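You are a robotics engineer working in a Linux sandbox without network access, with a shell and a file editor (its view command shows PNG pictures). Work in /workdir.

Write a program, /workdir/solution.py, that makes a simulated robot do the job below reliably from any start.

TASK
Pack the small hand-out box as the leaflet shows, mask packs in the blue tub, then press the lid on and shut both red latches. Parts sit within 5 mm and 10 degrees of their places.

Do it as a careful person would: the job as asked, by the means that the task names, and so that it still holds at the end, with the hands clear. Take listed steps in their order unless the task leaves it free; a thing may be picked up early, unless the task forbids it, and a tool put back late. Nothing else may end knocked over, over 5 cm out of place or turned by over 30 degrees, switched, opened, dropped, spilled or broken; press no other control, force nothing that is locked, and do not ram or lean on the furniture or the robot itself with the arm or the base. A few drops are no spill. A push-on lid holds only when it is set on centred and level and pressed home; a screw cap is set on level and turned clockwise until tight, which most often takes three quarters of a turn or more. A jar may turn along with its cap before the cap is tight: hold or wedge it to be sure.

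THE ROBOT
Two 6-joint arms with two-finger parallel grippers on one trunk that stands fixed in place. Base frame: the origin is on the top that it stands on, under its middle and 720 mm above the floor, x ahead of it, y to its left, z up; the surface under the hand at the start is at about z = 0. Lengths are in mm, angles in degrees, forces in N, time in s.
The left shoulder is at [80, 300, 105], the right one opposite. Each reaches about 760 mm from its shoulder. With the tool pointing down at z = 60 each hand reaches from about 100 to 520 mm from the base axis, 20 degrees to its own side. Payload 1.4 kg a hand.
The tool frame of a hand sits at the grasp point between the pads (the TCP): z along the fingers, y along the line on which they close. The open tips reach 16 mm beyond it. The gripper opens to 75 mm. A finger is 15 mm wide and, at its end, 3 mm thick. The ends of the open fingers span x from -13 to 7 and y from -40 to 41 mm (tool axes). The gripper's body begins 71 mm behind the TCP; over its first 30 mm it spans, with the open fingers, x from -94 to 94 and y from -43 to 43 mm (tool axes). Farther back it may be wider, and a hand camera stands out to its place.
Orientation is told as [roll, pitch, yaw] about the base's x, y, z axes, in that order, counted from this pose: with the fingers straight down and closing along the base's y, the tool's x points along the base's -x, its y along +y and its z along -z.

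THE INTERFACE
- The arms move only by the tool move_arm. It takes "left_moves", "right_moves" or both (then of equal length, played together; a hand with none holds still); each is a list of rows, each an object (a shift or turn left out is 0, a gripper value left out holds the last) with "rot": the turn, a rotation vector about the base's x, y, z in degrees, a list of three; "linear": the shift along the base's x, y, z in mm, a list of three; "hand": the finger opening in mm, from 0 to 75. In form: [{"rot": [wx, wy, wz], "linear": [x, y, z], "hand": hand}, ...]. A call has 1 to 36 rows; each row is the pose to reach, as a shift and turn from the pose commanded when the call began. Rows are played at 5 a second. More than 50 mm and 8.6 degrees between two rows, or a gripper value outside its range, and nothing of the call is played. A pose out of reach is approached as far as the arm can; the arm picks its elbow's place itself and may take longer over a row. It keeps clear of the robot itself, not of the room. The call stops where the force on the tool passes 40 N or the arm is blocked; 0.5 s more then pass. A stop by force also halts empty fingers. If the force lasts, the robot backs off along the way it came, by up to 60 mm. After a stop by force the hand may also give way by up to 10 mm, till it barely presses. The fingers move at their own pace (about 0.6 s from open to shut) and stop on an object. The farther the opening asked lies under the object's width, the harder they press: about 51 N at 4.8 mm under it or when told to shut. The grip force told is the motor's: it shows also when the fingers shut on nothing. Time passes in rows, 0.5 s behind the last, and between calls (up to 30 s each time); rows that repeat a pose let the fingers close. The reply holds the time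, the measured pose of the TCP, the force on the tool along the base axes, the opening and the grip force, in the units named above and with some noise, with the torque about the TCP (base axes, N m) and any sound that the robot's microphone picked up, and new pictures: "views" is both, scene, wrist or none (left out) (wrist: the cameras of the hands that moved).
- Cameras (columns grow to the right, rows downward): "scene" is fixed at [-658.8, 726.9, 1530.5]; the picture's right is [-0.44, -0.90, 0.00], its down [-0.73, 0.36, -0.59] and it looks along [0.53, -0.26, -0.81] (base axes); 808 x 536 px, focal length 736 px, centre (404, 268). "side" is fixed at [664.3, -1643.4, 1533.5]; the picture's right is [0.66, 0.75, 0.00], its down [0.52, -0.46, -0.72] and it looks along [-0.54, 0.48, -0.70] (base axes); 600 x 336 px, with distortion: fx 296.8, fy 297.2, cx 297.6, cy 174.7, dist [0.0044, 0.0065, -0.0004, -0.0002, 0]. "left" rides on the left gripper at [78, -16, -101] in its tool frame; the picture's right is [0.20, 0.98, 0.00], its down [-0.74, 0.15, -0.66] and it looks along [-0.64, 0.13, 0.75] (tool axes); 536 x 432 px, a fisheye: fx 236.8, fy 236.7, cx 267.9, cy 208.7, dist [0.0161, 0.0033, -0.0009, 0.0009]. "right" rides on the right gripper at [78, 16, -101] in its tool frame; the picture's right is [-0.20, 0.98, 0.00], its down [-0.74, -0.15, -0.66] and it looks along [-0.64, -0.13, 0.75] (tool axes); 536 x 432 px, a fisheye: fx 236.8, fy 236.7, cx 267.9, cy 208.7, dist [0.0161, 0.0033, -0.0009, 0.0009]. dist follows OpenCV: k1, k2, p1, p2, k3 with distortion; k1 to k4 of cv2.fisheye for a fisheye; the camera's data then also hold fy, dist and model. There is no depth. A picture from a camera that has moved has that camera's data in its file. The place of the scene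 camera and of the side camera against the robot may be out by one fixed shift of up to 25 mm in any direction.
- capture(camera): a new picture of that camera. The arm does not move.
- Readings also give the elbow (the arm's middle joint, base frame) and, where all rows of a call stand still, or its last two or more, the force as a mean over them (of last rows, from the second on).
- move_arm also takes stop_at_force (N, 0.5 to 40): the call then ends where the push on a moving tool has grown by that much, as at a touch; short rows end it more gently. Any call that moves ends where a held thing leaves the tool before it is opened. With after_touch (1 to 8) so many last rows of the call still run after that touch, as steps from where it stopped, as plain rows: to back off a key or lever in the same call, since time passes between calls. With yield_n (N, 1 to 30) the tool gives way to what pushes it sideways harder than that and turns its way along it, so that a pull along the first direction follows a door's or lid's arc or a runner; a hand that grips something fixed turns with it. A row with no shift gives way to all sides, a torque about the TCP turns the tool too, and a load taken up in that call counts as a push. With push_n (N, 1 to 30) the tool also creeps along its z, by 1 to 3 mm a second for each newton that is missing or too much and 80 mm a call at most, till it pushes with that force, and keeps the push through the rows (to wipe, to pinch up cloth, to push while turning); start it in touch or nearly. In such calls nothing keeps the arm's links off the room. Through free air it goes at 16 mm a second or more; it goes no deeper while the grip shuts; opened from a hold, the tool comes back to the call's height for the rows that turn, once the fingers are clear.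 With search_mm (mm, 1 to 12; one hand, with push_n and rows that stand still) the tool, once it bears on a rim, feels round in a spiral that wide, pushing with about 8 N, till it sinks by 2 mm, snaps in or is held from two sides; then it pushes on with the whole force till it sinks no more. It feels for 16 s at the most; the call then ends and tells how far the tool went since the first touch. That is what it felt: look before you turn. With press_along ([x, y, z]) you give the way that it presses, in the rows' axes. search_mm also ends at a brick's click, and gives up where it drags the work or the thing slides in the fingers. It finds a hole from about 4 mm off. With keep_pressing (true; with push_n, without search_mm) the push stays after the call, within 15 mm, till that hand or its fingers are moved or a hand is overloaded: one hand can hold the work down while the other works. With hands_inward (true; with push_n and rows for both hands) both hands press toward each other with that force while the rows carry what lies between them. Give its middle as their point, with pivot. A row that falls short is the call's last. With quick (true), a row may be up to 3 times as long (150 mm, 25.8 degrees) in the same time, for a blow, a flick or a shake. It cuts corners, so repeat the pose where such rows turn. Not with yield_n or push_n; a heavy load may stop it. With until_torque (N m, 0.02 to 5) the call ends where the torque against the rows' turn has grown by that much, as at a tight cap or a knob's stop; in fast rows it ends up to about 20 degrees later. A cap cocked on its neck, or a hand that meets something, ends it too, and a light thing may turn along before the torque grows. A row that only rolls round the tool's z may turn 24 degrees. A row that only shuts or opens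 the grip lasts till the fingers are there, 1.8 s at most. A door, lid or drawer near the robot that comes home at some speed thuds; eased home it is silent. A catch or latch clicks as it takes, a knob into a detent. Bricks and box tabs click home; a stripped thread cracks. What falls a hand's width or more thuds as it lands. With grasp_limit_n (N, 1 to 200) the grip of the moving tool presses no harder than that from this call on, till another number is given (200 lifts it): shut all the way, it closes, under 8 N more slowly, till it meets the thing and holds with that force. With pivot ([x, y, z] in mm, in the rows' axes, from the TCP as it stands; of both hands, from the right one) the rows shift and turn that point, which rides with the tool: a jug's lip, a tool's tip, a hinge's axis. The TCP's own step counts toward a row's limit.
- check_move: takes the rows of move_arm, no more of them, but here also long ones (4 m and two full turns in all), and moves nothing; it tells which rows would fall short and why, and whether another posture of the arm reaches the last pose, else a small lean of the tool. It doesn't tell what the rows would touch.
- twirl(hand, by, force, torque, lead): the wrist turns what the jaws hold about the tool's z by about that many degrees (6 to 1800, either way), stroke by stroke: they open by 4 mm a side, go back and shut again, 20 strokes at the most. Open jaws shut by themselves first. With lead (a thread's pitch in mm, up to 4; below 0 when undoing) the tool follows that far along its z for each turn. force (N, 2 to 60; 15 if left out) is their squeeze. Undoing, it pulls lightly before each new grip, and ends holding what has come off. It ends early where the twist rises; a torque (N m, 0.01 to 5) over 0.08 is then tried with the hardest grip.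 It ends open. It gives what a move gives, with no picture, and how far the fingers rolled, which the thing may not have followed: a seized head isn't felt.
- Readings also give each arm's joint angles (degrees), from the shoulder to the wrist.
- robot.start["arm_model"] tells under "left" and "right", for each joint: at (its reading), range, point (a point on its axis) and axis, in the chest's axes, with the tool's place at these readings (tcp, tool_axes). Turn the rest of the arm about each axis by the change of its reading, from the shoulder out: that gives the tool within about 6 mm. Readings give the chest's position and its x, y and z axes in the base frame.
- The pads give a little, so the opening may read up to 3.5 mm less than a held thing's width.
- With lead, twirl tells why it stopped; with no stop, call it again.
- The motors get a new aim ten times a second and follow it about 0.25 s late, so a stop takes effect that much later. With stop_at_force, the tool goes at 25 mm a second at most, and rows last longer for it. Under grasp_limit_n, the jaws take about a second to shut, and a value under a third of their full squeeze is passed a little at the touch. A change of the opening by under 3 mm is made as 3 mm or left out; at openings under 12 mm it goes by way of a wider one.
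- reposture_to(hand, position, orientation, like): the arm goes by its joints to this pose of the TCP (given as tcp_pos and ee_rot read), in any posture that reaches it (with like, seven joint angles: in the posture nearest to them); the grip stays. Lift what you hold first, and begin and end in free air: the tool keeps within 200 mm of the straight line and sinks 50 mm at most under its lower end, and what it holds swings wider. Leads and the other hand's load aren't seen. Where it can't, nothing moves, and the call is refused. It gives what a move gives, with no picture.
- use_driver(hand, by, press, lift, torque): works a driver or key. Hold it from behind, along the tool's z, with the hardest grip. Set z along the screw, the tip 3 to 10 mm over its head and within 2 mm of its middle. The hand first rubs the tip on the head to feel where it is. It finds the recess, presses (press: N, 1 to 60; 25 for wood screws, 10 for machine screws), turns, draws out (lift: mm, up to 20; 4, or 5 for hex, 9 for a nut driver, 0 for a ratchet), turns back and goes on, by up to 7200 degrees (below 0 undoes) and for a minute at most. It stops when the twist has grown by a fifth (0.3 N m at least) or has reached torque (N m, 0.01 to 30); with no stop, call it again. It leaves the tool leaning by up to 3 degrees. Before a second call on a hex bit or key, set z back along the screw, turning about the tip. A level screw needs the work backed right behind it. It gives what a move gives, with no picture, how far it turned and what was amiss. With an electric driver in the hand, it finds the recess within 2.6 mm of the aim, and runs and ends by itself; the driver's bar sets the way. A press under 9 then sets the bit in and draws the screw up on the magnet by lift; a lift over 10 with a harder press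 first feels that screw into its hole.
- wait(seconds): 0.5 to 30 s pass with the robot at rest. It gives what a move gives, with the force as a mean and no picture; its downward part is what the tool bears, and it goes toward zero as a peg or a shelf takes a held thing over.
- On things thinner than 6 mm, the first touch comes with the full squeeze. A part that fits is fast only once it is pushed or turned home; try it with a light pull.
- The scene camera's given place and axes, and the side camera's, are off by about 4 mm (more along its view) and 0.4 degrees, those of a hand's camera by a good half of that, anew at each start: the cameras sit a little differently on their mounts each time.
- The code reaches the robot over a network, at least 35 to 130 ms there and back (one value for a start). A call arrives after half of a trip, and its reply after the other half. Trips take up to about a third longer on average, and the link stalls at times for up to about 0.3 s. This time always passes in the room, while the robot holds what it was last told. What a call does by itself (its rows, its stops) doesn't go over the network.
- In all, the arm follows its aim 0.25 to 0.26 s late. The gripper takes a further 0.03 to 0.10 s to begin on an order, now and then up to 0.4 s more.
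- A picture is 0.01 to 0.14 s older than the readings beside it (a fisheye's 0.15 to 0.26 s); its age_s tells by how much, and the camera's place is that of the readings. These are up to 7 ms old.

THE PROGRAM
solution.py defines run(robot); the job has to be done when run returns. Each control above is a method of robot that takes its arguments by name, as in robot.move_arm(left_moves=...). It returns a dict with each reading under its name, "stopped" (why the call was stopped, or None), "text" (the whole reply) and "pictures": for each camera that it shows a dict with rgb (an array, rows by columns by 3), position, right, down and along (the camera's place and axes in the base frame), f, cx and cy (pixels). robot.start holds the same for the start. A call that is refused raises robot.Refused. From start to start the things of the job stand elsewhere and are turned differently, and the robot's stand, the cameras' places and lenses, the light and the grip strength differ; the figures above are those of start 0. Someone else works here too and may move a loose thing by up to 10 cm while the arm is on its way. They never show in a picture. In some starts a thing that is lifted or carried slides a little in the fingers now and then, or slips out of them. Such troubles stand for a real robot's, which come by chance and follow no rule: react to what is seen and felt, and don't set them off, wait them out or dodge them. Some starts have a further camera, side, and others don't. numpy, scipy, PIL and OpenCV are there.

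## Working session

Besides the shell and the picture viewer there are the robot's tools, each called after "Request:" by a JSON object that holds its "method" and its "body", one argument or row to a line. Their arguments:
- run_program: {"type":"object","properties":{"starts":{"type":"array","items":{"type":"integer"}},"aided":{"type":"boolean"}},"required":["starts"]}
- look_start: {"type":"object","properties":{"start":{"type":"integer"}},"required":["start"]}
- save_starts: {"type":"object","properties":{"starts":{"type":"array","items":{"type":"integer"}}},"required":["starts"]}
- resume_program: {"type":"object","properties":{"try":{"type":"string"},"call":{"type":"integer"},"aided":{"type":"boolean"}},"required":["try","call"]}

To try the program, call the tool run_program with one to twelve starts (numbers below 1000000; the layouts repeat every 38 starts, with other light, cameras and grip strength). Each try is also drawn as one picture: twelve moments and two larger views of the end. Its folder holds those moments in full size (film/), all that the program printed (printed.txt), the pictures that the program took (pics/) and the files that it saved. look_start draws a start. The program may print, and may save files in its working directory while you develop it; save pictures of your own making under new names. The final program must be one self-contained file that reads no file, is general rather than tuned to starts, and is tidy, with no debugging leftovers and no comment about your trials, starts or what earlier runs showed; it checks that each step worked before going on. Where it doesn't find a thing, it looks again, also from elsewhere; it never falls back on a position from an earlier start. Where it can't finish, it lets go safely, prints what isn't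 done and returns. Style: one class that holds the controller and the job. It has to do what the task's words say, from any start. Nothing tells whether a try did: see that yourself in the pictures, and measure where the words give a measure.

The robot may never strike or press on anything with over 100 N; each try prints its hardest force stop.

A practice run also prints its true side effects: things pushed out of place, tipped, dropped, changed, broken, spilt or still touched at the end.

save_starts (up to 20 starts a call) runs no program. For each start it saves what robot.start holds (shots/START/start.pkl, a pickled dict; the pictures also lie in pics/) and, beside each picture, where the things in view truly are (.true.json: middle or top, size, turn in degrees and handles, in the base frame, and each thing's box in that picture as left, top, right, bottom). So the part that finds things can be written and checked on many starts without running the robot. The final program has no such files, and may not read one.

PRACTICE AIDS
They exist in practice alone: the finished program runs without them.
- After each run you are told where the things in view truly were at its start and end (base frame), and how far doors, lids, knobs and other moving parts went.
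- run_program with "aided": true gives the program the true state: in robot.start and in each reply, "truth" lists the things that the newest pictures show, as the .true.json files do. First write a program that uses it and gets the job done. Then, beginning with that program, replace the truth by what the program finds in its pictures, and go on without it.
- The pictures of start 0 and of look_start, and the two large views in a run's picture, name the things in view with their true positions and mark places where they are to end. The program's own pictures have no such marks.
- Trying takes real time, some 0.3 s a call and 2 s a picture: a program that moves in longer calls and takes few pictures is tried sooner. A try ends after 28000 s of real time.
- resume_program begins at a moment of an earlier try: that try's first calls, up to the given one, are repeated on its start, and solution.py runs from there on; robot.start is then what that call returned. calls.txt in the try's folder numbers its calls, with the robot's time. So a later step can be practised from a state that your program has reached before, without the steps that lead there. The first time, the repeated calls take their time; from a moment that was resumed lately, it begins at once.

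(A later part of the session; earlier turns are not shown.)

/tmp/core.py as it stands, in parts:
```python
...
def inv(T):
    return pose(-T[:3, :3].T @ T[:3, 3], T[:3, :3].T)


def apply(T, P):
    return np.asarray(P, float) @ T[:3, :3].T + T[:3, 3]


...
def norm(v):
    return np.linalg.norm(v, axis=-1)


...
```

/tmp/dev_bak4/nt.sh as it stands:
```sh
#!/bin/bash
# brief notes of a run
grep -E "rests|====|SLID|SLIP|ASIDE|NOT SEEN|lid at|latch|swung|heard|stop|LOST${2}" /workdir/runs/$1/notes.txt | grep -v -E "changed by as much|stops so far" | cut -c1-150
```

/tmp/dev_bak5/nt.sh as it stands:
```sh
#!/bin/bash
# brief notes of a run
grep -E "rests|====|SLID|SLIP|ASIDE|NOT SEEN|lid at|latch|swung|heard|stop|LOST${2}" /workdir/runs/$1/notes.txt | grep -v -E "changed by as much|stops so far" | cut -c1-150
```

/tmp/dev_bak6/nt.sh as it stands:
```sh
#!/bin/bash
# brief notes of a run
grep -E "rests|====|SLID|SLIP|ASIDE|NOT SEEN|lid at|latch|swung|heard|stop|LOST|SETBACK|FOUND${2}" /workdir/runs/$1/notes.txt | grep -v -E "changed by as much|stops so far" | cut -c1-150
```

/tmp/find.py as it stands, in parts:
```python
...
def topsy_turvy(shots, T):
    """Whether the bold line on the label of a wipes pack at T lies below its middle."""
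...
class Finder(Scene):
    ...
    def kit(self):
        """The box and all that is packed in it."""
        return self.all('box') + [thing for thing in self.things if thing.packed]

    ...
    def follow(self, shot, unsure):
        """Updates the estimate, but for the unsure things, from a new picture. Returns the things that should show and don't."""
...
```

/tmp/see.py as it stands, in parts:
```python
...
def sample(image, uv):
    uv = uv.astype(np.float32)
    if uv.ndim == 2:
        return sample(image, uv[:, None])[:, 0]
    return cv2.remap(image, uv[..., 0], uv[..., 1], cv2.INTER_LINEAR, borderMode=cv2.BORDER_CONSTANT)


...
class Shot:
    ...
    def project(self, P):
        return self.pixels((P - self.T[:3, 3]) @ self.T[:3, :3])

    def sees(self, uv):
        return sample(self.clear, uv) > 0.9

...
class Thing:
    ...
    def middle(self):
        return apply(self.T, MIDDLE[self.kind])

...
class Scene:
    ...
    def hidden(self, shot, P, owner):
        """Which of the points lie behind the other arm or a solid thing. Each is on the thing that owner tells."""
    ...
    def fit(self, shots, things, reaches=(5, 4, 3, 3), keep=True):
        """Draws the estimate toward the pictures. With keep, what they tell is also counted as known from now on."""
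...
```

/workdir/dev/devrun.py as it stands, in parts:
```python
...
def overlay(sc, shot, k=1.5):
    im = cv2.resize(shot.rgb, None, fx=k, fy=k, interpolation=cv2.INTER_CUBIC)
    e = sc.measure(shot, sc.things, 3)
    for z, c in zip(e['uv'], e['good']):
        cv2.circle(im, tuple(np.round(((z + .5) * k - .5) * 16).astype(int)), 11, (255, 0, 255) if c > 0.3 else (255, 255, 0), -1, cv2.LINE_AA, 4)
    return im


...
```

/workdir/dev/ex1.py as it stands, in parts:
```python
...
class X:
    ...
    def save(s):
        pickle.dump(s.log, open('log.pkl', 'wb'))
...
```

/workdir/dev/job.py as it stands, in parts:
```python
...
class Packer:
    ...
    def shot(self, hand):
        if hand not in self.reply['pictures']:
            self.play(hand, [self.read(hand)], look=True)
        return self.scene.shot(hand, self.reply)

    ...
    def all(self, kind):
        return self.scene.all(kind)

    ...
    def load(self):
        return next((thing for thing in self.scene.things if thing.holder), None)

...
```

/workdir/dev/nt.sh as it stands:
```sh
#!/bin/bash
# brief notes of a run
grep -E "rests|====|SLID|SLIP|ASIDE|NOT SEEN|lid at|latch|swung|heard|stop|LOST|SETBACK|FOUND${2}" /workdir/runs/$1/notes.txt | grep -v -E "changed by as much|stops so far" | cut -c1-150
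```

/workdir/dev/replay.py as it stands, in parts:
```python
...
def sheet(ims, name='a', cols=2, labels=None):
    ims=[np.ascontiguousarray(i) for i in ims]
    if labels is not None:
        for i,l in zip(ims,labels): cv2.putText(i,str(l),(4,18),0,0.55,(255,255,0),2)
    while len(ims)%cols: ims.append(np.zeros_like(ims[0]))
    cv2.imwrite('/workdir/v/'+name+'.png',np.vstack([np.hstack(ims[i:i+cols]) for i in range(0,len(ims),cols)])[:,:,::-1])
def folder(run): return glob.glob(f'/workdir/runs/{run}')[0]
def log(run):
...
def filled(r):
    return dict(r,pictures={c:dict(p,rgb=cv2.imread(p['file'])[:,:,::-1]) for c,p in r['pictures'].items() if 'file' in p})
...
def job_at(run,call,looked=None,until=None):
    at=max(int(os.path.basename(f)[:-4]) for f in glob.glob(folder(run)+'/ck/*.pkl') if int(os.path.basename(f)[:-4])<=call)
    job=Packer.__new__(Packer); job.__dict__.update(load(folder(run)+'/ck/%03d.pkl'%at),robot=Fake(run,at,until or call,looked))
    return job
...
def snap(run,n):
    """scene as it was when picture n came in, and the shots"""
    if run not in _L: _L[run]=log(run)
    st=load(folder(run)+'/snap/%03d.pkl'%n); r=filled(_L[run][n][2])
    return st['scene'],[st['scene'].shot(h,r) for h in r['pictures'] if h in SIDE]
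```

```bash
cd /workdir; tail -75 runs/033_start70/notes.txt | cut -c1-260 | grep -v "look \[" | head -70
```

```text
81 271    in hand [-0.2 -0.   0.4  0.  -0.1 -0. ] 17.3 
81 271    over [ 1.6  0.6 54.4  0.1 -0.3 -0.3]
82 273    line [ 0.2 -1.   0.  -0.1  0.   0.2]
83 276    down 30.0 [-0.2  0.4 30.6 -0.1 -0.1  0.3]
84 279 stop stopped in row 13 (left hand): the force on the tool changed by as much as was asked; [-0.5  0.9  2.9 -0.  -0.2  0.2] [-0.4, 0.1, 1.4]
84 279    down -4 [-0.4  0.8 -1.1 -0.  -0.1  0.2]
86 282 rests [0.1 0.2 0.3] 0.9 True ([32, -45, -48], 0.82, 70)
88 291 spot wipes [(0.71, 0.92, 2819), (0.7, 0.92, 2805), (0.64, 0.92, 2824), (0.51, 0.91, 2749)] [ 136.7 -108.4   28.8]
91 TEXT ['the left forearm leant on something, up to 32 N']
91 302 stop ['row 6 (row 6: the arm would meet the other arm; short by 5.0 mm and 4.0 degrees)'] [29.7  2.7  7.  -6.3 14.5 16.1] [1.8, 3.4, 1.6]
92 TEXT ['the left forearm leant on something, up to 5 N']
93 306 stop ["row 3 (row 3: the arm would meet the robot's body; short by 23.0 mm and 3.0 degrees [16.3 62.1 19.8 -5.1 21.2 13.4] [-1.0, -3.6, 1.7]
95 308 stop ["row 1 (row 1: the arm would meet the robot's body; short by 10.0 mm and 1.0 degrees [14.8 62.6 47.9 -6.6 22.3 13. ] [-1.1, -3.4, 1.6]
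96 309 SETBACK the left arm is hindered
99 320 spot wipes [(0.71, 0.91, 2786), (0.7, 0.92, 2776), (0.56, 0.92, 2775), (0.5, 0.92, 2772)] [ 136.9 -108.2   29.4]
102 TEXT ['the left forearm leant on something, up to 19 N']
102 332 stop ["row 10 (row 10: the arm would meet the robot's body; short by 3.0 mm and 2.0 degree [ 7.5  1.   3.4 -1.3  1.7  2.7] [6.4, -0.9, 4.4]
102 332 spot close wipes 3 [(0.73, 0.94, 10888), (0.73, 0.94, 10896), (0.4, 0.64, -38), (0.34, 0.88, -15)]
102 FOUND wipes [ 135.9 -109.3   28. ] [-0.0, 0.0, 1.0] -156 []
102 332 ==== mask left 9.4 lean 32 at [17.  0. 47.] [168.5 334.3] -> [  0. -68.   3.] 
103 TEXT ['the left forearm leant on something, up to 22 N']
103 338 stop ['row 2 (row 2: the arm would meet the other arm; short by 21.0 mm and 4.0 degrees)'] [-115.3 -442.9   19.9   62.   -49.5 -144.1] [2.1, 6.0, -2.4]
106 350    over [ 1.7 -0.2 -0.4 -0.7 -1.  -0. ]
107 353    line [-0.3  0.7  0.6  0.2 -0.4  0. ]
108 355    at [-0.3  2.2 -0.5  0.8  0.5 -0.1]
109 358 grip 25.8 16.6
114 373 spot mask [] none
114 373 spot wipes [(0.34, 0.0, -57), (0.28, 0.0, -107), (0.15, 0.0, -61), (0.14, 0.0, -76)] none
116 383 spot mask [(0.66, 0.92, 3425), (0.5, 0.78, 3442), (0.13, 0.55, 3411)] [168.4 332.   30.3]
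118 393 stop ['row 17 (row 17: the arm would meet the other arm; short by 19.0 mm and 1.0 degrees) [117.5 -52.5   8.5  -7.3   0.6  -6.2] [0.1, -5.7, -2.6]
119 394 stop ['row 1 (row 1: the arm would meet the other arm; short by 13.0 mm and 1.0 degrees)'] [-148.   -93.     2.3   -0.4    0.    11.1] [1.0, -0.7, 1.9]
123 406 stop ['row 6 (row 6: the arm would meet the other arm; short by 4.0 mm and 2.0 degrees)'] [-40.8 -17.2  11.    1.6   7.1 -19.8] [0.8, -5.1, -2.5]
124 407 stop ['row 1 (row 1: the arm would meet the other arm; short by 12.0 mm and 1.0 degrees)'] [145.9  88.1  -2.1  -0.5   0.4 -10. ] [2.1, 2.0, 1.1]
125 408 stop ['row 1 (row 1: the arm would meet the other arm; short by 13.0 mm and 1.0 degrees)'] [-339.8  163.     7.4    0.6   -0.4   40.1] [-1.1, 1.9, 2.1]
126 410 stop ['row 6 (row 6: the arm would meet the other arm; short by 29.0 mm and 3.0 degrees)'] [ 88.9  79.  -40.8 -11.    9.5  -3.3] [3.0, 2.6, 2.2]
130 424 spot close mask 3 [(0.6, 0.37, 1853), (0.44, 0.39, 1523), (0.42, 0.37, 1780), (0.25, 0.26, 1313)]
130 424 spot wipes [(0.41, 0.0, -50), (0.41, 0.0, -64), (0.34, 0.0, -57), (0.28, 0.0, -103)] none
131 433 spot mask [(0.69, 0.14, 448), (0.67, 0.14, 454), (0.66, 0.9, 3403), (0.61, 0.15, 344)] [167.8 331.   31.7]
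132 441 stop ['row 13 (row 13: the arm would meet the other arm; short by 6.0 mm and 2.0 degrees)' [ 98.4 -82.   18.2 -28.9 -14.7  22.1] [1.1, -5.4, -3.8]
133 442 stop ['row 1 (row 1: the arm would meet the other arm; short by 12.0 mm and 1.0 degrees)'] [-151.3  -90.7    1.8    0.5    0.3   10. ] [-0.2, -1.6, -3.2]
136 450 stop ["row 11 (row 11: the arm would meet the robot's body; short by 9.0 mm and 1.0 degree [  21.9 -195.9  -34.3  -25.3   19.4   11.7] [1.7, -2.1, -2.3]
138 453 stop ["row 7 (row 7: the arm would meet the robot's body; short by 44.0 mm and 7.0 degrees [ -29.7 -193.7  -34.8  -24.1   21.7   13.9] [0.8, -3.1, -1.8]
139 454 SETBACK the right arm is hindered
144 470 spot mask [(0.68, 0.19, 766), (0.67, 0.16, 829), (0.45, 0.19, 894), (0.44, 0.19, 782)] none
144 470 spot wipes [(0.69, 0.78, 2806), (0.68, 0.75, 2907), (0.45, 0.78, 2906), (0.32, 0.0, -72)] [ 136.4 -109.3   29.7]
147 TEXT ['the left forearm leant on something, up to 21 N']
147 485 stop ['row 5 (row 5: the arm would meet the other arm; short by 11.0 mm and 8.0 degrees)'] [ 49.9   7.8  15.7 -10.1  21.8  25.2] [8.7, 5.1, 2.3]
148 TEXT ['the left forearm leant on something, up to 19 N']
149 489 stop ["row 7 (row 7: the arm would meet the robot's body; short by 23.0 mm and 5.0 degrees [ 21.8 134.9  39.8 -10.8  23.6  11.1] [9.1, 2.5, 6.6]
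151 491 stop ["row 4 (row 4: the arm would meet the robot's body; short by 35.0 mm and 7.0 degrees [-18.6 170.6  33.9   1.2  34.1   4. ] [1.5, 4.9, -0.2]
152 493 SETBACK the left arm is hindered
```

View /workdir/runs/033_start70/film.png

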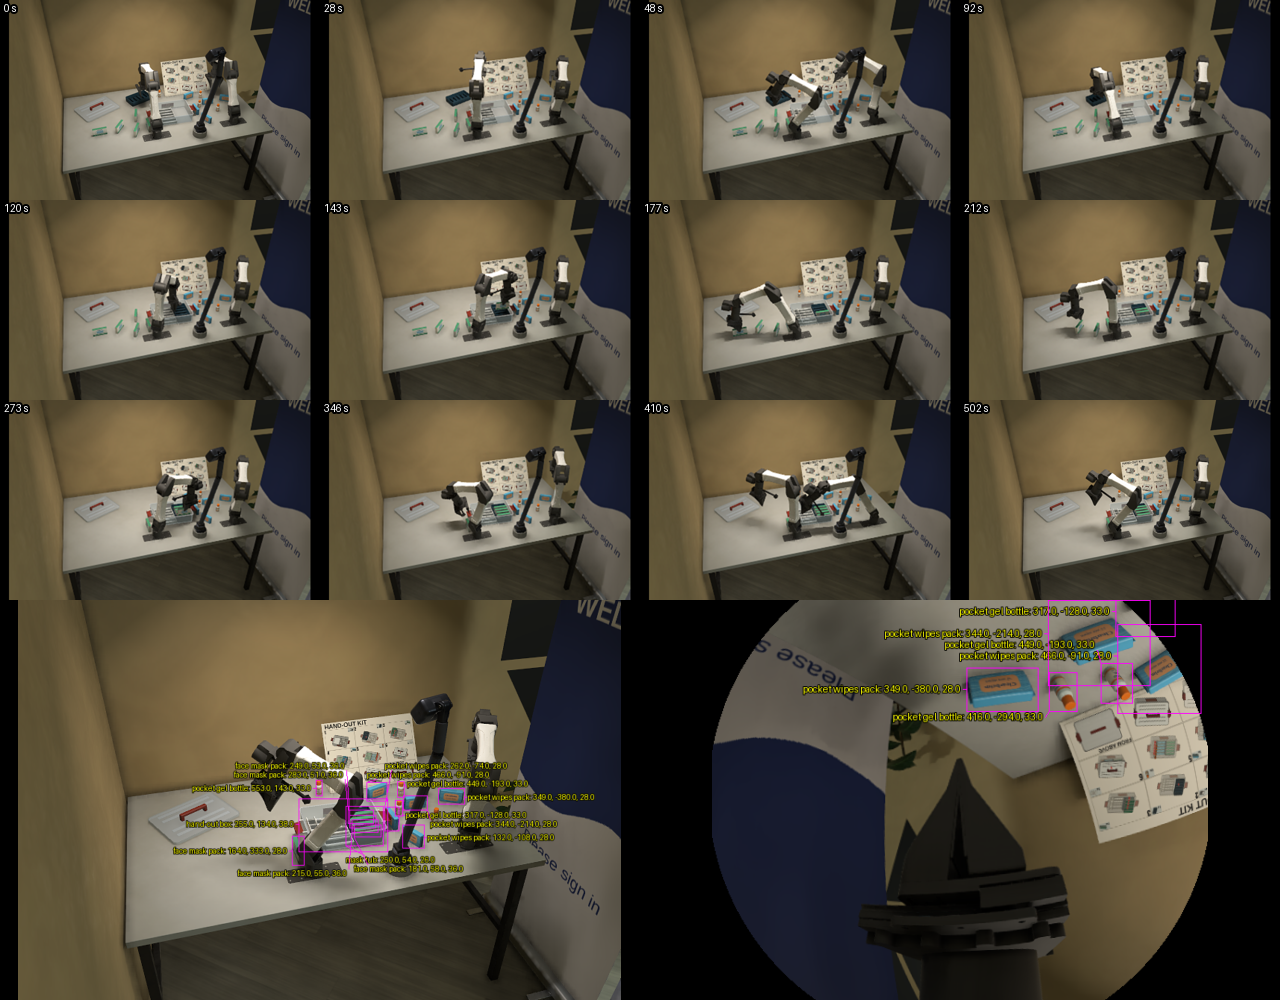

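```bash
cd /workdir/dev; grep -n -E "LOST|survey" ../runs/033_start70/notes.txt | cut -c1-700; cat lk.py; cat replay.py; ls ../runs/033_start70/look | tr '\n' ' '; python3 lk.py 033_start70 105,106,113,114; grep -E "^10[3-9] |^11[0-3] " ../runs/033_start70/notes.txt | cut -c1-200
```

```text
1:19 67 survey 955 ('box', [259.0, 132.0], 87) ('tub', [554.0, 326.0], 21) ('lid', [524.0, 683.0], 117) ('mask', [190.0, 684.0], 92) ('mask', [208.0, 541.0], 144) ('mask', [137.0, 429.0], 153) ('mask', [310.0, 398.0], 166) ('mask', [168.0, 334.0], 0) ('wipes', [348.0, -217.0], 87) ('wipes', [470.0, -94.0], 106) ('wipes', [136.0, -111.0], 25) ('wipes', [266.0, -77.0], 3) ('wipes', [352.0, -382.0], 61) ('bottle', [230.0, -251.0], -4) ('bottle', [452.0, -195.0], -2) ('bottle', [557.0, 140.0], -1) ('bottle', [419.0, -296.0], 0) ('bottle', [321.0, -131.0], 1)
80:75 251 look [ 0. -0.  0.  0.  0.  0.] bo0.64/146 tu0.43/29 li0.74/107 wi0.00/19 LOST
81:76 255 look [ 0.  -0.  -0.1 -0.  -0.   0. ] bo0.59/117 tu0.12/21 li0.75/105 LOST
116:102 332 look [ 0.1 -0.1 -0.   0.   0.   0. ] tu0.17/14 LOST
122:105 346 look [-0.  -0.   0.   0.  -0.1 -0. ] bo0.80/262 tu0.53/32 wi0.12/22 LOST
136:122 403 look [ 0.  -0.1 -0.   0.  -0.   0. ] bo0.84/277 wi0.20/19 LOST
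from replay import *
run=sys.argv[1]; L=log(run); ims=[]; names=sys.argv[2].split(',')
for n in names:
    f=glob.glob(f'{folder(run)}/look/{int(n):03d}.jpg') if n[0]!='+' else []
    if f: im=cv2.imread(f[0])[:,:,::-1]
    else:
        im=cv2.resize(list(filled(L[int(n)][2])['pictures'].values())[0]['rgb'][:304],None,fx=1.5,fy=1.5,interpolation=cv2.INTER_CUBIC); im=(255*(im/255.)**0.7).astype(np.uint8)
    ims.append(im)
sheet(ims,labels=names)
from devrun import *
import glob, sys
def sheet(ims, name='a', cols=2, labels=None):
    ims=[np.ascontiguousarray(i) for i in ims]
    if labels is not None:
        for i,l in zip(ims,labels): cv2.putText(i,str(l),(4,18),0,0.55,(255,255,0),2)
    while len(ims)%cols: ims.append(np.zeros_like(ims[0]))
    cv2.imwrite('/workdir/v/'+name+'.png',np.vstack([np.hstack(ims[i:i+cols]) for i in range(0,len(ims),cols)])[:,:,::-1])
def folder(run): return glob.glob(f'/workdir/runs/{run}')[0]
def log(run):
    out={}; files=sorted(f for f in glob.glob(folder(run)+'/pics/*.png') if os.path.basename(f)[:3]!='000' and ('left' in f or 'right' in f))
    files.sort(key=lambda f:int(os.path.basename(f).split('_')[0]))
    with open(folder(run)+'/log.pkl','rb') as f:
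        while True:
            try: n,name,kw,r=pickle.load(f)
            except EOFError: break
            out[n]=(name,kw,r)
    need=[p for n in out for c,p in sorted(out[n][2]['pictures'].items()) if c in SIDE]
    for p,f in zip(need[::-1],files[::-1]): p['file']=f
    return out
def filled(r):
    return dict(r,pictures={c:dict(p,rgb=cv2.imread(p['file'])[:,:,::-1]) for c,p in r['pictures'].items() if 'file' in p})
LOUD=[]
class Done(Exception): pass
class Fake:
    Refused=KeyError; steps=99
    def __init__(s,run,at,until,looked=None):
        s.L,s.calls,s.until,s.cb=log(run),at,until,looked
    def __getattr__(s,name):
        def call(**kw):
            s.calls+=1
            if s.calls>s.until or s.calls not in s.L: raise Done
            return filled(s.L[s.calls][2])
        return call
    def checkpoint(s,job): pass
    def found(s,job,shots): pass
    def write(s,*w):
        if LOUD: print(*w)
    def looked(s,job,shot):
        if s.cb: s.cb(job,shot)
def job_at(run,call,looked=None,until=None):
    at=max(int(os.path.basename(f)[:-4]) for f in glob.glob(folder(run)+'/ck/*.pkl') if int(os.path.basename(f)[:-4])<=call)
    job=Packer.__new__(Packer); job.__dict__.update(load(folder(run)+'/ck/%03d.pkl'%at),robot=Fake(run,at,until or call,looked))
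    return job
def rerun(run,call,until,looked=None):
    job=job_at(run,call,looked,until)
    try: job.run()
    except Done: pass
    return job

_L={}
def snap(run,n):
    """scene as it was when picture n came in, and the shots"""
    if run not in _L: _L[run]=log(run)
    st=load(folder(run)+'/snap/%03d.pkl'%n); r=filled(_L[run][n][2])
    return st['scene'],[st['scene'].shot(h,r) for h in r['pictures'] if h in SIDE]
021.jpg 022.jpg 026.jpg 027.jpg 032.jpg 033.jpg 034.jpg 038.jpg 039.jpg 045.jpg 047.jpg 048.jpg 054.jpg 055.jpg 060.jpg 062.jpg 063.jpg 068.jpg 069.jpg 074.jpg 075.jpg 076.jpg 080.jpg 081.jpg 086.jpg 087.jpg 088.jpg 089.jpg 090.jpg 098.jpg 099.jpg 100.jpg 101.jpg 102.jpg 105.jpg 106.jpg 113.jpg 114.jpg 116.jpg 122.jpg 129.jpg 130.jpg 131.jpg 141.jpg 144.jpg 145.jpg 146.jpg f102.jpg 103 TEXT ['the left forearm leant on something, up to 22 N']
103 338 stop ['row 2 (row 2: the arm would meet the other arm; short by 21.0 mm and 4.0 degrees)'] [-115.3 -442.9   19.9   62.   -49.5 -144.1] [2.1, 6.0, -2.4]
105 346 look [-0.  -0.   0.   0.  -0.1 -0. ] bo0.80/262 tu0.53/32 wi0.12/22 LOST
106 350 look [-0.1 -0.1 -0.   0.  -0.1  0. ] bo0.86/243 
106 350    over [ 1.7 -0.2 -0.4 -0.7 -1.  -0. ]
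107 353    line [-0.3  0.7  0.6  0.2 -0.4  0. ]
108 355    at [-0.3  2.2 -0.5  0.8  0.5 -0.1]
109 358 grip 25.8 16.6
113 368 look [ 0.1 -0.1  0.1  0.   0.1 -0. ] li0.81/119 
```

```bash
cd /workdir/dev; python3 lk.py 033_start70 75,105,106,116,122,130
```

```text
(no output)
```

View /workdir/v/a.png

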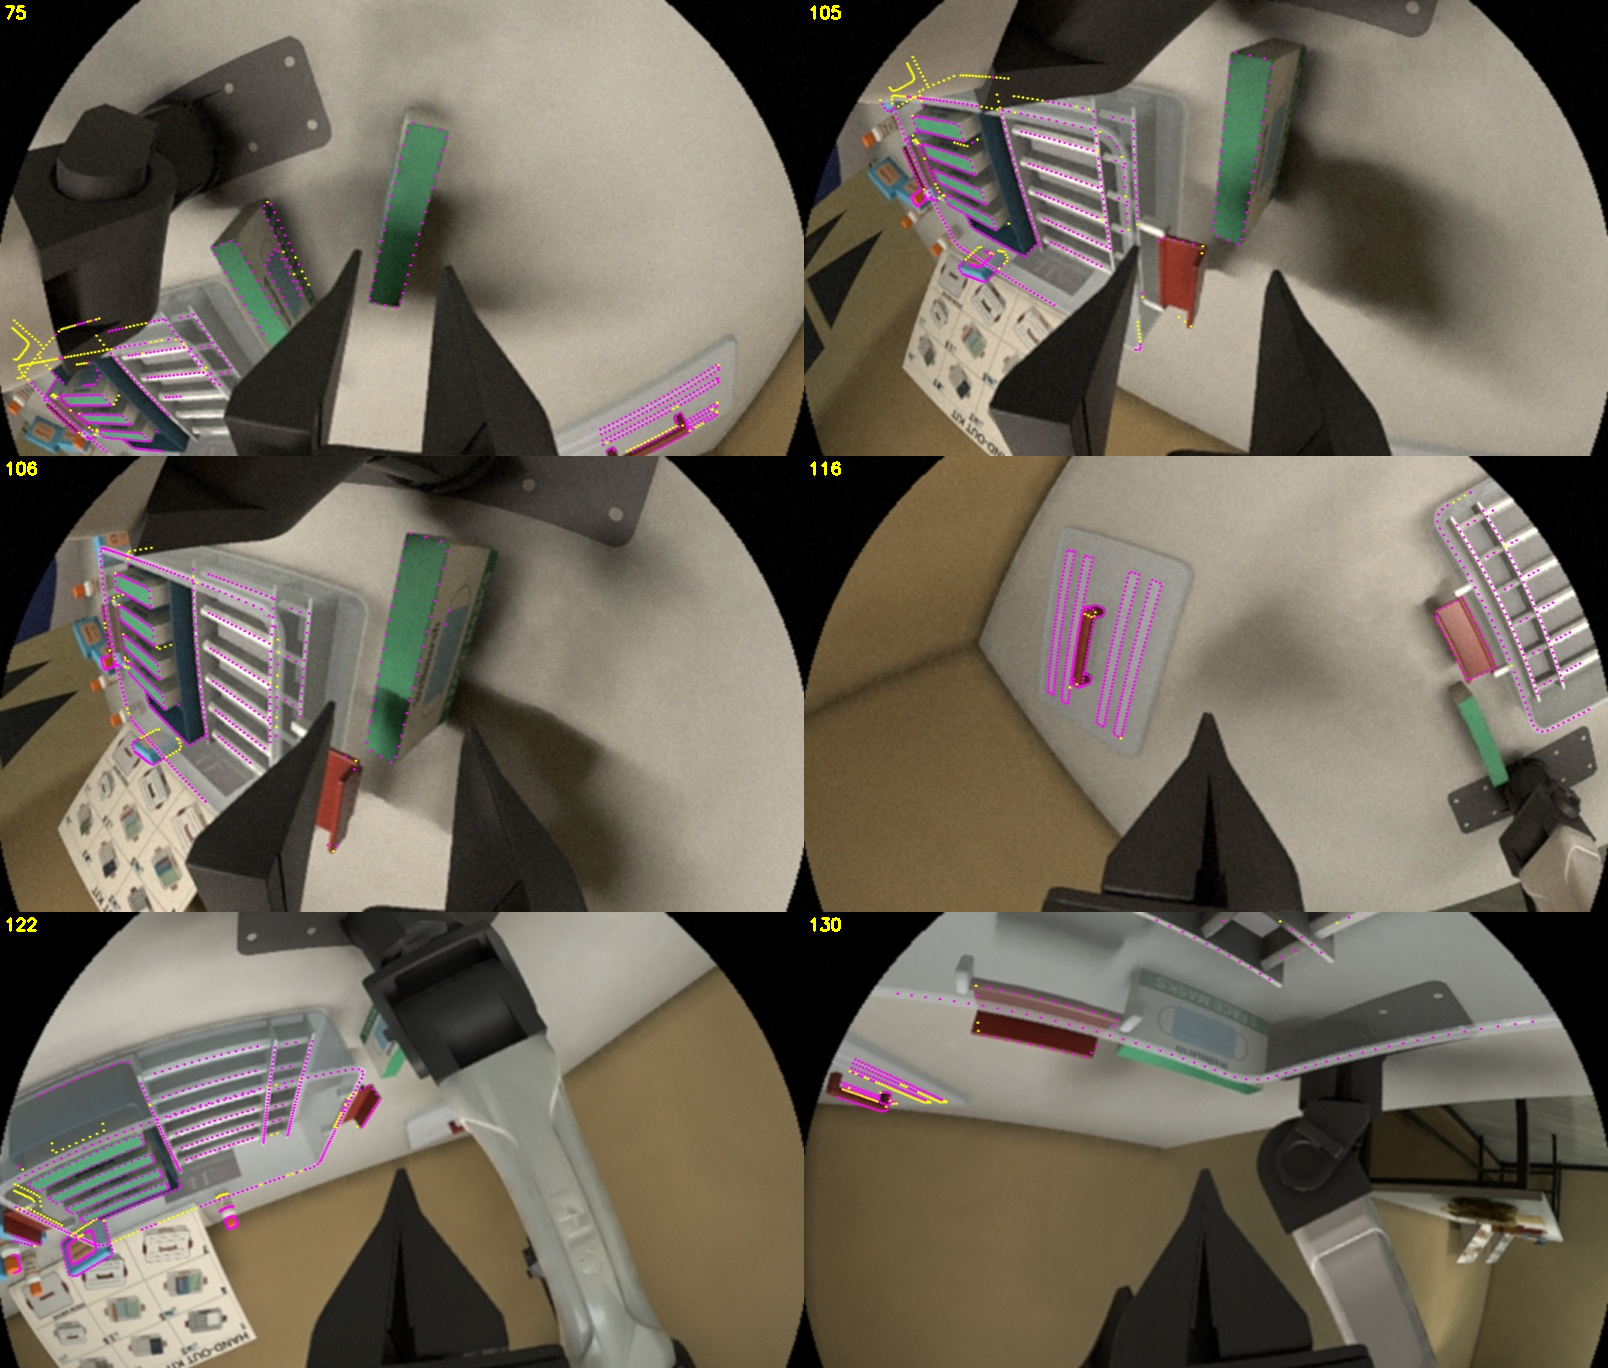

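```bash
cd /workdir/dev; ./nt.sh 033_start71 | grep -v "True (" | tail -60; grep -c LOST ../runs/03[23]_*/notes.txt; grep -h "leant on\|would meet" ../runs/03[23]_*/notes.txt | wc -l;  grep -c "leant on\|would meet" ../runs/0{29,30,32,33}_*/notes.txt | grep -v ":0"
```

```text
19 66 ==== tub left 6.5 lean 0 at [54.  0. 37.] [624.6 305.2] -> [130.  75.   0.] 
27 111 look [-0.3 -0.2  0.1  0.1 -0.   0. ] bo0.75/310 tu*0.90/199 wi0.12/44 LOST
31 120 rests [-205.8 -197.2   -2.7] 69.5 False ([51], 0.76, 146)
39 FOUND wipes [339.  -25.9  28. ] [0.0, -0.0, -1.0] 174 []
39 153 ==== tub left 6.4 lean 0 at [54.  0. 37.] [129.1  72.8] -> [-79.   0.   4.] 
52 200 ==== mask left 1.6 lean 0 at [ 0.  0. 47.] [249.4 531.6] -> [  0. -34.   3.] 
64 234 ==== mask left 1.8 lean 0 at [ 0.  0. 47.] [182.1 648.9] -> [0. 0. 3.] 
71 258    in hand [-0.4 -0.1  4.3 -0.1 -1.5 -0.2] 17.3 SLID
76 268 ==== mask left 2.0 lean 0 at [ 0.  0. 47.] [427.5 490.5] -> [ 0. 34.  3.] 
89 308 ==== mask left 2.3 lean 0 at [ 0.  0. 47.] [508.5 400.3] -> [ 0. 68.  3.] 
101 344 ==== mask left 2.9 lean 12 at [ 0.  0. 47.] [372.7 684.5] -> [  0. -68.   3.] 
116 389 ==== wipes left 1.7 lean 0 at [ 0.  0. 47.] [ 158.7 -110.7] -> [ 33.3 -34.    4. ] 
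130 428 ==== wipes right 2.6 lean 0 at [ 0.  0. 47.] [ 417.1 -306.7] -> [ 33.3 -68.    4. ] 
137 449 stop stopped in row 5 (right hand): the held thing left the tool; the commanded pose is no [ 153.  -460.3  -21.6   -8.9   10.8 -100.4] [1.1, 0
138 451 SLIPPED wipes [ 420.6 -298.5  137.1] set()
138 451 SETBACK a wipes slipped out of the fingers
143 472 look [ 0.1 -0.1 -0.   0.   0.   0. ] bo0.72/118 bo0.10/18 LOST
143 FOUND wipes [ 423.4 -308.6   28. ] [-0.0, -0.0, 1.0] 164 []
150 FOUND bottle [643.3  76.3  33. ] [-0.0, -0.0, 1.0] -31 []
150 509 ==== wipes right 2.7 lean 0 at [ 0.  0. 47.] [ 423.3 -308.1] -> [ 33.3 -68.    4. ] 
165 554 ==== wipes right 2.8 lean 0 at [ 0.  0. 47.] [ 398.2 -130.2] -> [33.3  0.   4. ] 
179 594 ==== wipes left 7.6 lean -32 at [ 0.  0. 47.] [ 217.6 -282.1] -> [33.3 34.   4. ] 
187 624    in hand [0.8 0.1 8.8 0.  0.8 0.2] 22.1 SLID
195 642    in hand [-15.    0.5  -3.   -0.3 -17.3   0.3] 21.9 SLID
195 642 SETBACK a wipes would not go in
202 660 NOT SEEN ([-41], 0.08, 97)
207 682 look [-0.1  0.   0.  -0.  -0.1  0. ] bo0.87/139 li0.77/133 wi0.26/16 LOST
208 FOUND wipes [479.4 148.4  28. ] [-0.0, 0.0, 1.0] 119 []
208 686 ==== wipes left 2.6 lean 0 at [17.  0. 47.] [479.4 148.4] -> [33.3 34.   4. ] 
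223 728 ==== pick wipes right 6.3 lean -9 at [15.  0.  9.] [0. 0. 1.] [339.2 -25.7  28.4]
229 755 ==== pass 6.3 [17.  0. 47.] 0.2 [385.1  32.4 180. ] [0.5 0.9 0. ]
246 816 look [-0.   0.1  0.1 -0.  -0.  -0. ] bo0.82/274 wi0.60/55 wi0.15/15 LOST
246 816 rests [   2.  -204.5   -3.3] 90.0 False ([17], 0.73, 47)
246 816 ==== wipes left 2.6 lean 0 at [ 0.  0. 47.] [369.4 -43.1] -> [33.3 68.   4. ] 
261 856 ==== bottle left 1.5 lean 0 at [ 0.  0. 58.] [233.3 -39.4] -> [103.2 -34.    4. ] 
273 887 ==== bottle right 1.9 lean 0 at [ 0.  0. 58.] [447.5 -67.9] -> [103.2 -68.    4. ] 
286 926 ==== bottle right 2.1 lean 0 at [ 0.  0. 58.] [ 524.1 -204.1] -> [103.2   0.    4. ] 
299 960 ==== bottle right 2.1 lean 0 at [ 0.  0. 58.] [ 520.9 -120.5] -> [103.2  34.    4. ] 
311 993 ==== bottle left 10.9 lean 0 at [ 0.  0. 58.] [642.6  76. ] -> [103.2  68.    4. ] 
325 1036 ==== lid left 8.9 lean 34 at [ 0.  0. 31.] [647.  624.4] -> [517.  524.4   1.7] drag
334 1064 ==== lid left 4.6 lean 0 at [ 0.  0. 31.] [517. 525.] -> [-0.  -0.  70.2] 
340 1080 stop stopped in row 6 (left hand): the held thing left the tool; the commanded pose is now [ 62.9 319.    3.5   0.3  -4.  132.7] [-1.3, -0.4,
341 1082 SLIPPED lid [510.1 509.1 139.3] set()
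341 1082 SETBACK a lid slipped out of the fingers
346 FOUND lid [535.5 530.4  17.5] [-0.0, 0.0, 1.0] 48 []
346 1104 ==== lid left 2.3 lean 0 at [ 0.  0. 31.] [535.5 530.4] -> [-0.   0.  70.2] 
356 TEXT ['heard: snap']
356 1140    lid at 0 [-0.4 -1.9  0.1 -0.2  0.1  0.2]
359 1144 ==== latch left [337.2 354.2]
360 1151 latch -14.0 [-1.5  0.   0.2] 1.0
366 1165    swung 37.3 [ 3.7 -2.  -1.8] [-3.6 -1.5 -2.4]
368 1170 latch 78.5 [-0.5 -0.5  0. ] 0.9
374 TEXT ['heard: click']
376 1185 latch 89.0 [-0.5  0.5  0. ] 0.9
376 1185 ==== latch right [332.3  29.7]
378 1192 latch -6.5 [-2.5  0.   0.2] 1.0
384 1206    swung 38.6 [ 3.3  0.4 -4.6] [-3.5 -3.6 -5.9]
386 1211 latch 79.0 [ 0.  -0.5  0.3] 0.9
392 TEXT ['heard: click']
394 1226 latch 88.0 [ 0.5 -0.5  0. ] 1.0
../runs/032_start62/notes.txt:1
../runs/032_start63/notes.txt:0
../runs/032_start64/notes.txt:0
../runs/032_start65/notes.txt:1
../runs/032_start66/notes.txt:0
../runs/032_start67/notes.txt:1
../runs/032_start68/notes.txt:3
../runs/033_start69/notes.txt:0
../runs/033_start70/notes.txt:5
../runs/033_start71/notes.txt:4
../runs/033_start72/notes.txt:3
../runs/033_start73/notes.txt:0
../runs/033_start74/notes.txt:3
../runs/033_start75/notes.txt:4
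34
../runs/029_start50/notes.txt:3
../runs/029_start53/notes.txt:6
../runs/030_start56/notes.txt:64
../runs/032_start66/notes.txt:6
../runs/033_start70/notes.txt:24
../runs/033_start72/notes.txt:3
../runs/033_start75/notes.txt:1
```

View /workdir/runs/033_start71/film.png

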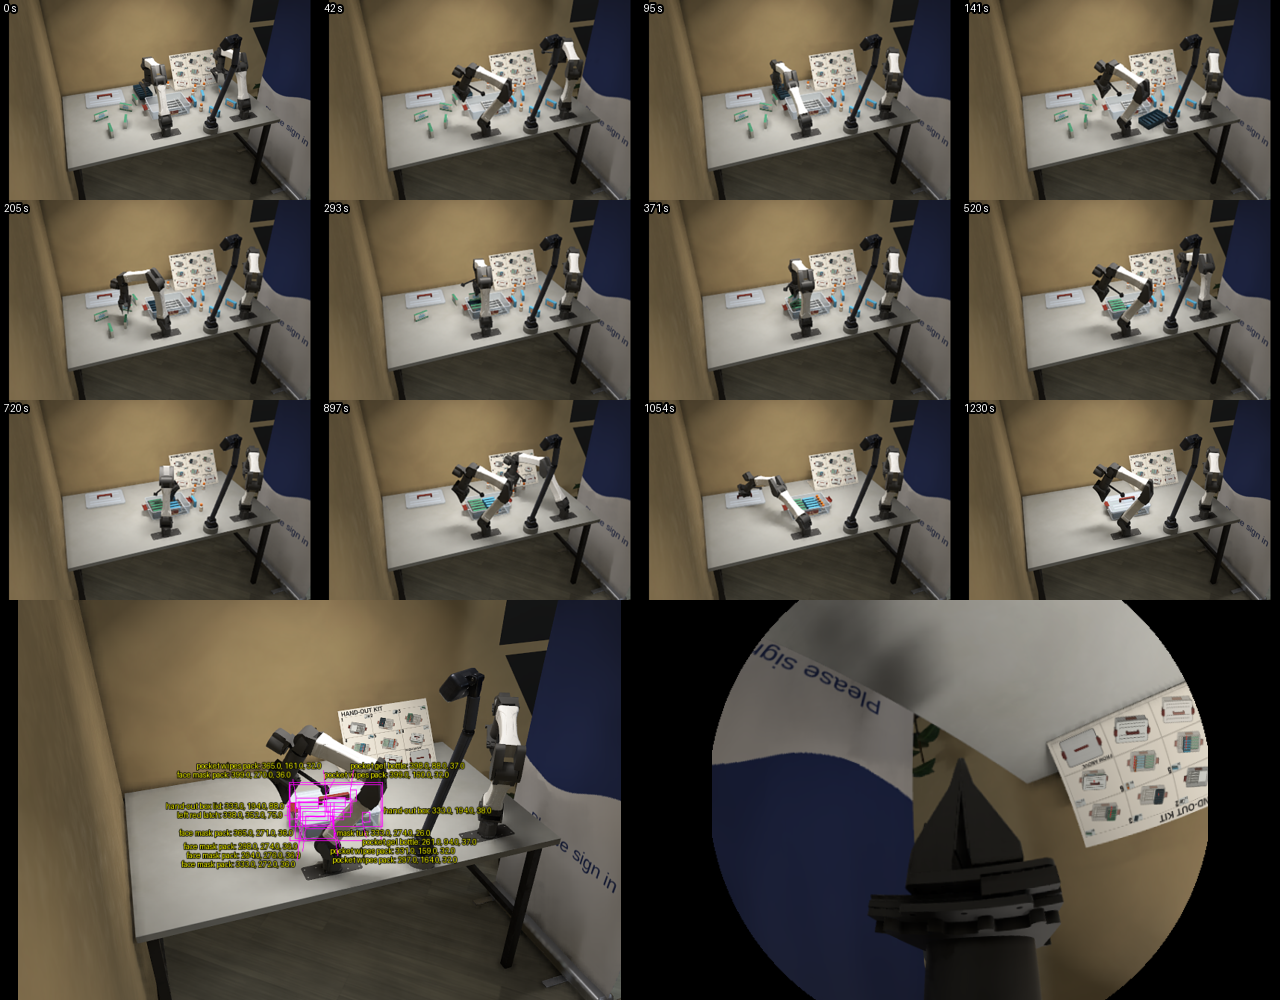

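```bash
cd /workdir/dev; cat > t50.py <<'E'
from replay import *
run='033_start71'
sc,_=snap(run,40) if os.path.exists(folder(run)+'/snap/040.pkl') else (None,None)
job=job_at(run,39); sc=job.scene
w=[t for t in sc.things if t.kind=='wipes' and t.T[2,2]<0][0]
L=log(run); ims=[]
for n in range(32,40):
    r=filled(L[n][2])
    for h in r['pictures']:
        s=sc.shot(h,r)
        eye=apply(inv(w.T),s.T[:3,3])
        g=np.array([[(x,10.5*np.sign(eye[1]),z) for x in np.arange(-50,50,0.25)] for z in np.arange(-5,62,0.25)])
        uv=s.project(apply(w.T,g))
        im=sample(s.rgb,uv); ims.append(im)
        print(n,h,eye.round(), topsy_turvy([s],w.T))
sheet(ims,cols=3)
E
python3 t50.py; grep -E "^3[2-9] " ../runs/033_start71/notes.txt | cut -c1-200
```

```text
32 left [ 163.   15. -345.] False
34 left [  48.  182. -328.] False
37 right [ 170.   41. -157.] False
38 right [  83.  -76. -195.] False
39 right [ -47. -161. -162.] True
32 126 look [-0.2 -0.1  0.   0.  -0.   0. ] bo0.90/157 tu0.99/117 
34 133 look [-0.1 -0.   0.1  0.  -0.  -0. ] bo0.96/187 tu0.99/109 
34 133 spot wipes [(0.69, 0.99, 1940), (0.69, 0.98, 1941), (0.55, 0.0, 139), (0.47, 0.0, 113)] [338.9 -25.2  30.5]
37 146 look [ 0.1  0.1  0.  -0.   0.  -0. ] bo0.87/241 ma0.41/35 
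38 150 look [-0.1 -0.  -0.1  0.  -0.1  0. ] bo0.92/275 ma0.51/34 
39 153 look [-0.  0. -0.  0.  0. -0.] bo0.81/181 ma0.49/28 
39 153 spot close wipes 3 [(0.71, 0.86, 9564), (0.7, 0.86, 9556), (0.42, 0.0, -219), (0.37, 0.09, -105)]
39 FOUND wipes [339.  -25.9  28. ] [0.0, -0.0, -1.0] 174 []
39 153 ==== tub left 6.4 lean 0 at [54.  0. 37.] [129.1  72.8] -> [-79.   0.   4.] 
```

View /workdir/v/a.png

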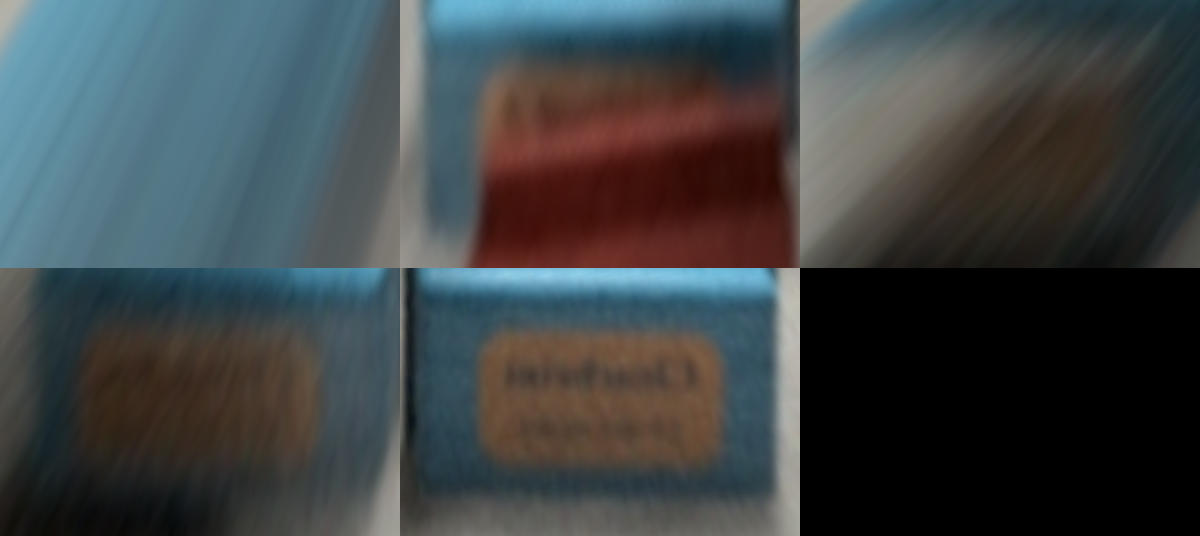

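```bash
cd /workdir/dev; cat > t51.py <<'E'
from replay import *
rows=[]
for run in ['032_start62','032_start65','032_start68','033_start69','033_start72','033_start75','029_start53','029_start48']:
    for f in sorted(glob.glob(folder(run)+'/snap/*.pkl'))[16:70]:
        n=int(f[-7:-4])
        sc,shots=snap(run,n)
        if not [t for t in sc.things if t.kind=='wipes' and not t.packed]: continue
        for s in shots:
            if not sc.kit(): continue
            sc.follow(s,())
            for k,w in enumerate(sc.things):
                if w.kind!='wipes' or w.packed or w.holder: continue
                eye=apply(inv(w.T),s.T[:3,3])-(0,0,28)
                if norm(eye)>420: continue
                P=apply(w.T,[[(x,10.5*np.sign(eye[1]),28.6+z) for x in np.linspace(-21,21,22)] for z in (-13,-7.5,-5.5,5.5,7.5,13)])
                uv=s.project(P)
                if not s.sees(uv).all() or sc.hidden(s,P.reshape(-1,3),np.full(132,k)).any(): continue
                v=np.log(sample(s.rgb,uv)[...,0].mean(1)+1)
                res=norm(uv[0,11]-uv[-1,11])/26
                rows.append((res,abs(eye[1])/norm(eye),(v[3]+v[4]-v[1]-v[2])/2,v@np.array([1,-1,-1,1,1,-1])/2))
rows=np.array(rows); np.save('/tmp/rows.npy',rows)
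np.set_printoptions(precision=3)
for a,b in ((0,.1),(.1,.2),(.2,.3),(.3,.4),(.4,.5),(.5,.7),(.7,3)):
    r=rows[(rows[:,0]>=a)&(rows[:,0]<b)]
    if len(r): print(a,b,len(r),'old',r[:,2].mean().round(3),r[:,2].std().round(3),(r[:,2]>0).mean().round(2),'new',r[:,3].mean().round(3),r[:,3].std().round(3),(r[:,3]>0).mean().round(2))
E
time python3 t51.py
```

```text
0.1 0.2 1 old 0.032 0.0 1.0 new 0.005 0.0 1.0
0.3 0.4 1 old 0.041 0.0 1.0 new 0.01 0.0 1.0
0.4 0.5 3 old -0.038 0.071 0.33 new 0.004 0.007 0.67
0.5 0.7 139 old -0.051 0.067 0.15 new -0.099 0.083 0.21
0.7 3 94 old -0.049 0.098 0.2 new -0.087 0.08 0.26
real	2m44.179s
user	5m12.884s
sys	0m1.913s
```

```bash
cd /workdir/dev; cat > t52.py <<'E'
from replay import *
ims=[];labels=[]
for f in sorted(glob.glob('/workdir/runs/03[23]_*/notes.txt')+glob.glob('/workdir/runs/029_*/notes.txt')):
    run=f.split('/')[-2]
    for l in open(f):
        if 'LOST' in l:
            n=int(l.split()[0]); 
            if not os.path.exists(folder(run)+'/snap/%03d.pkl'%n): continue
            sc,shots=snap(run,n); s=shots[0]
            for t in sc.follow(s,()):
                if t.packed: continue
                im=overlay(sc,s,2); uv=s.project(t.middle()[None])[0]*2
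                ims.append(cv2.getRectSubPix(im,(260,220),tuple(map(float,uv)))); labels.append('%s/%d %s %d %.0f'%(run[-2:],n,t.kind[:2],s.shares[t][1],norm(t.middle()-s.T[:3,3])))
sheet(ims,cols=5,labels=labels); print(len(ims))
E
time python3 t52.py
```

```text
13
real	0m24.411s
user	0m45.175s
sys	0m0.494s
```

View /workdir/v/a.png

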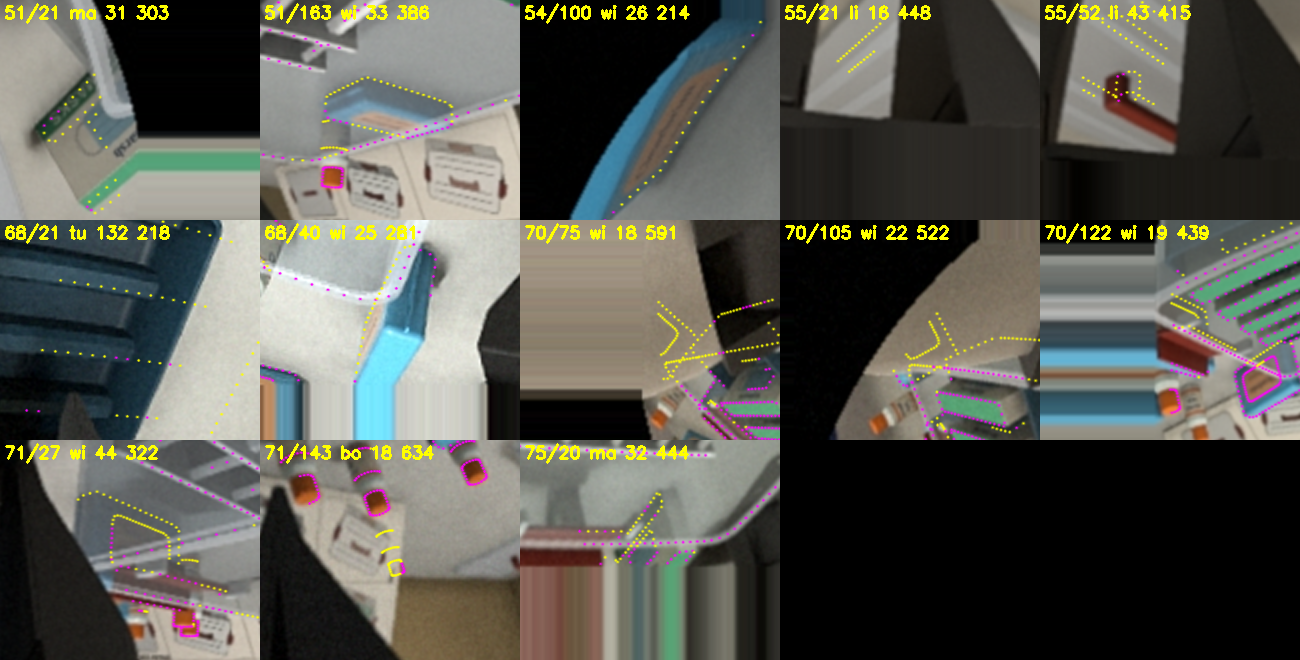

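```bash
cd /workdir/dev; cat > t53.py <<'E'
from replay import *
ims=[];labels=[]
for run in ['032_start62','032_start65','032_start68','033_start69','033_start72','033_start75','029_start53','029_start48']:
    job=job_at(run,19); sc=job.scene; L=log(run)
    shots=[sc.shot(h,filled(L[n][2])) for n in range(1,20) for h in L[n][2]['pictures']]
    sc.fit(shots,sc.things,(4,3))
    for k,w in enumerate(sc.things):
        if w.kind!='wipes': continue
        best=(0,)
        for s in shots:
            eye=apply(inv(w.T),s.T[:3,3])-(0,0,28)
            P=apply(w.T,[[(x,10.5*np.sign(eye[1]),28.6+z) for x in np.linspace(-21,21,22)] for z in (-13,-7.5,-5.5,5.5,7.5,13)])
            uv=s.project(P)
            if not s.sees(uv).all() or sc.hidden(s,P.reshape(-1,3),np.full(132,k)).any(): continue
            v=np.log(sample(s.rgb,uv)[...,0].mean(1)+1)
            res=abs(eye[1])/norm(eye)**2*237
            if res>best[0]: best=(res,s,eye,v@np.array([1,-1,-1,1,1,-1])/2)
        if best[0]:
            res,s,eye,v=best
            g=np.array([[(-x*np.sign(eye[1]),10.5*np.sign(eye[1]),z) for x in np.arange(-50,50,0.5)] for z in np.arange(62,-5,-0.5)])
            ims.append(sample(s.rgb,s.project(apply(w.T,g)))); labels.append('%s %.2f %.2f'%(run[-2:],res,v))
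sheet(ims,cols=5,labels=labels)
E
time python3 t53.py; python3 -c "
import numpy as np
r=np.load('/tmp/rows.npy'); print(np.histogram(r[:,3],np.arange(-.3,.15,.03)))
for a,b in ((0,.2),(.2,.3),(.3,.4),(.4,.5),(.5,.6),(.6,1)):
    k=r[(r[:,1]>=a)&(r[:,1]<b)]; print(a,len(k),k[:,2].mean().round(3),k[:,2].std().round(3),k[:,3].mean().round(3),k[:,3].std().round(3),k[:,3].max().round(3))"
```

```text
(array([ 1,  1,  3, 16, 59, 38, 19, 10,  8, 25, 51,  3,  2,  1]), array([-3.00000000e-01, -2.70000000e-01, -2.40000000e-01, -2.10000000e-01,
       -1.80000000e-01, -1.50000000e-01, -1.20000000e-01, -9.00000000e-02,
       -6.00000000e-02, -3.00000000e-02, -2.77555756e-16,  3.00000000e-02,
        6.00000000e-02,  9.00000000e-02,  1.20000000e-01]))
0 74 -0.033 0.052 0.004 0.013 0.038
0.2 15 0.012 0.043 -0.049 0.023 0.005
0.3 27 0.015 0.097 -0.071 0.075 0.117
0.4 19 -0.119 0.181 -0.146 0.058 -0.087
0.5 19 -0.072 0.032 -0.157 0.037 -0.11
0.6 84 -0.075 0.033 -0.165 0.023 -0.114
real	0m19.293s
user	0m27.982s
sys	0m0.829s
```

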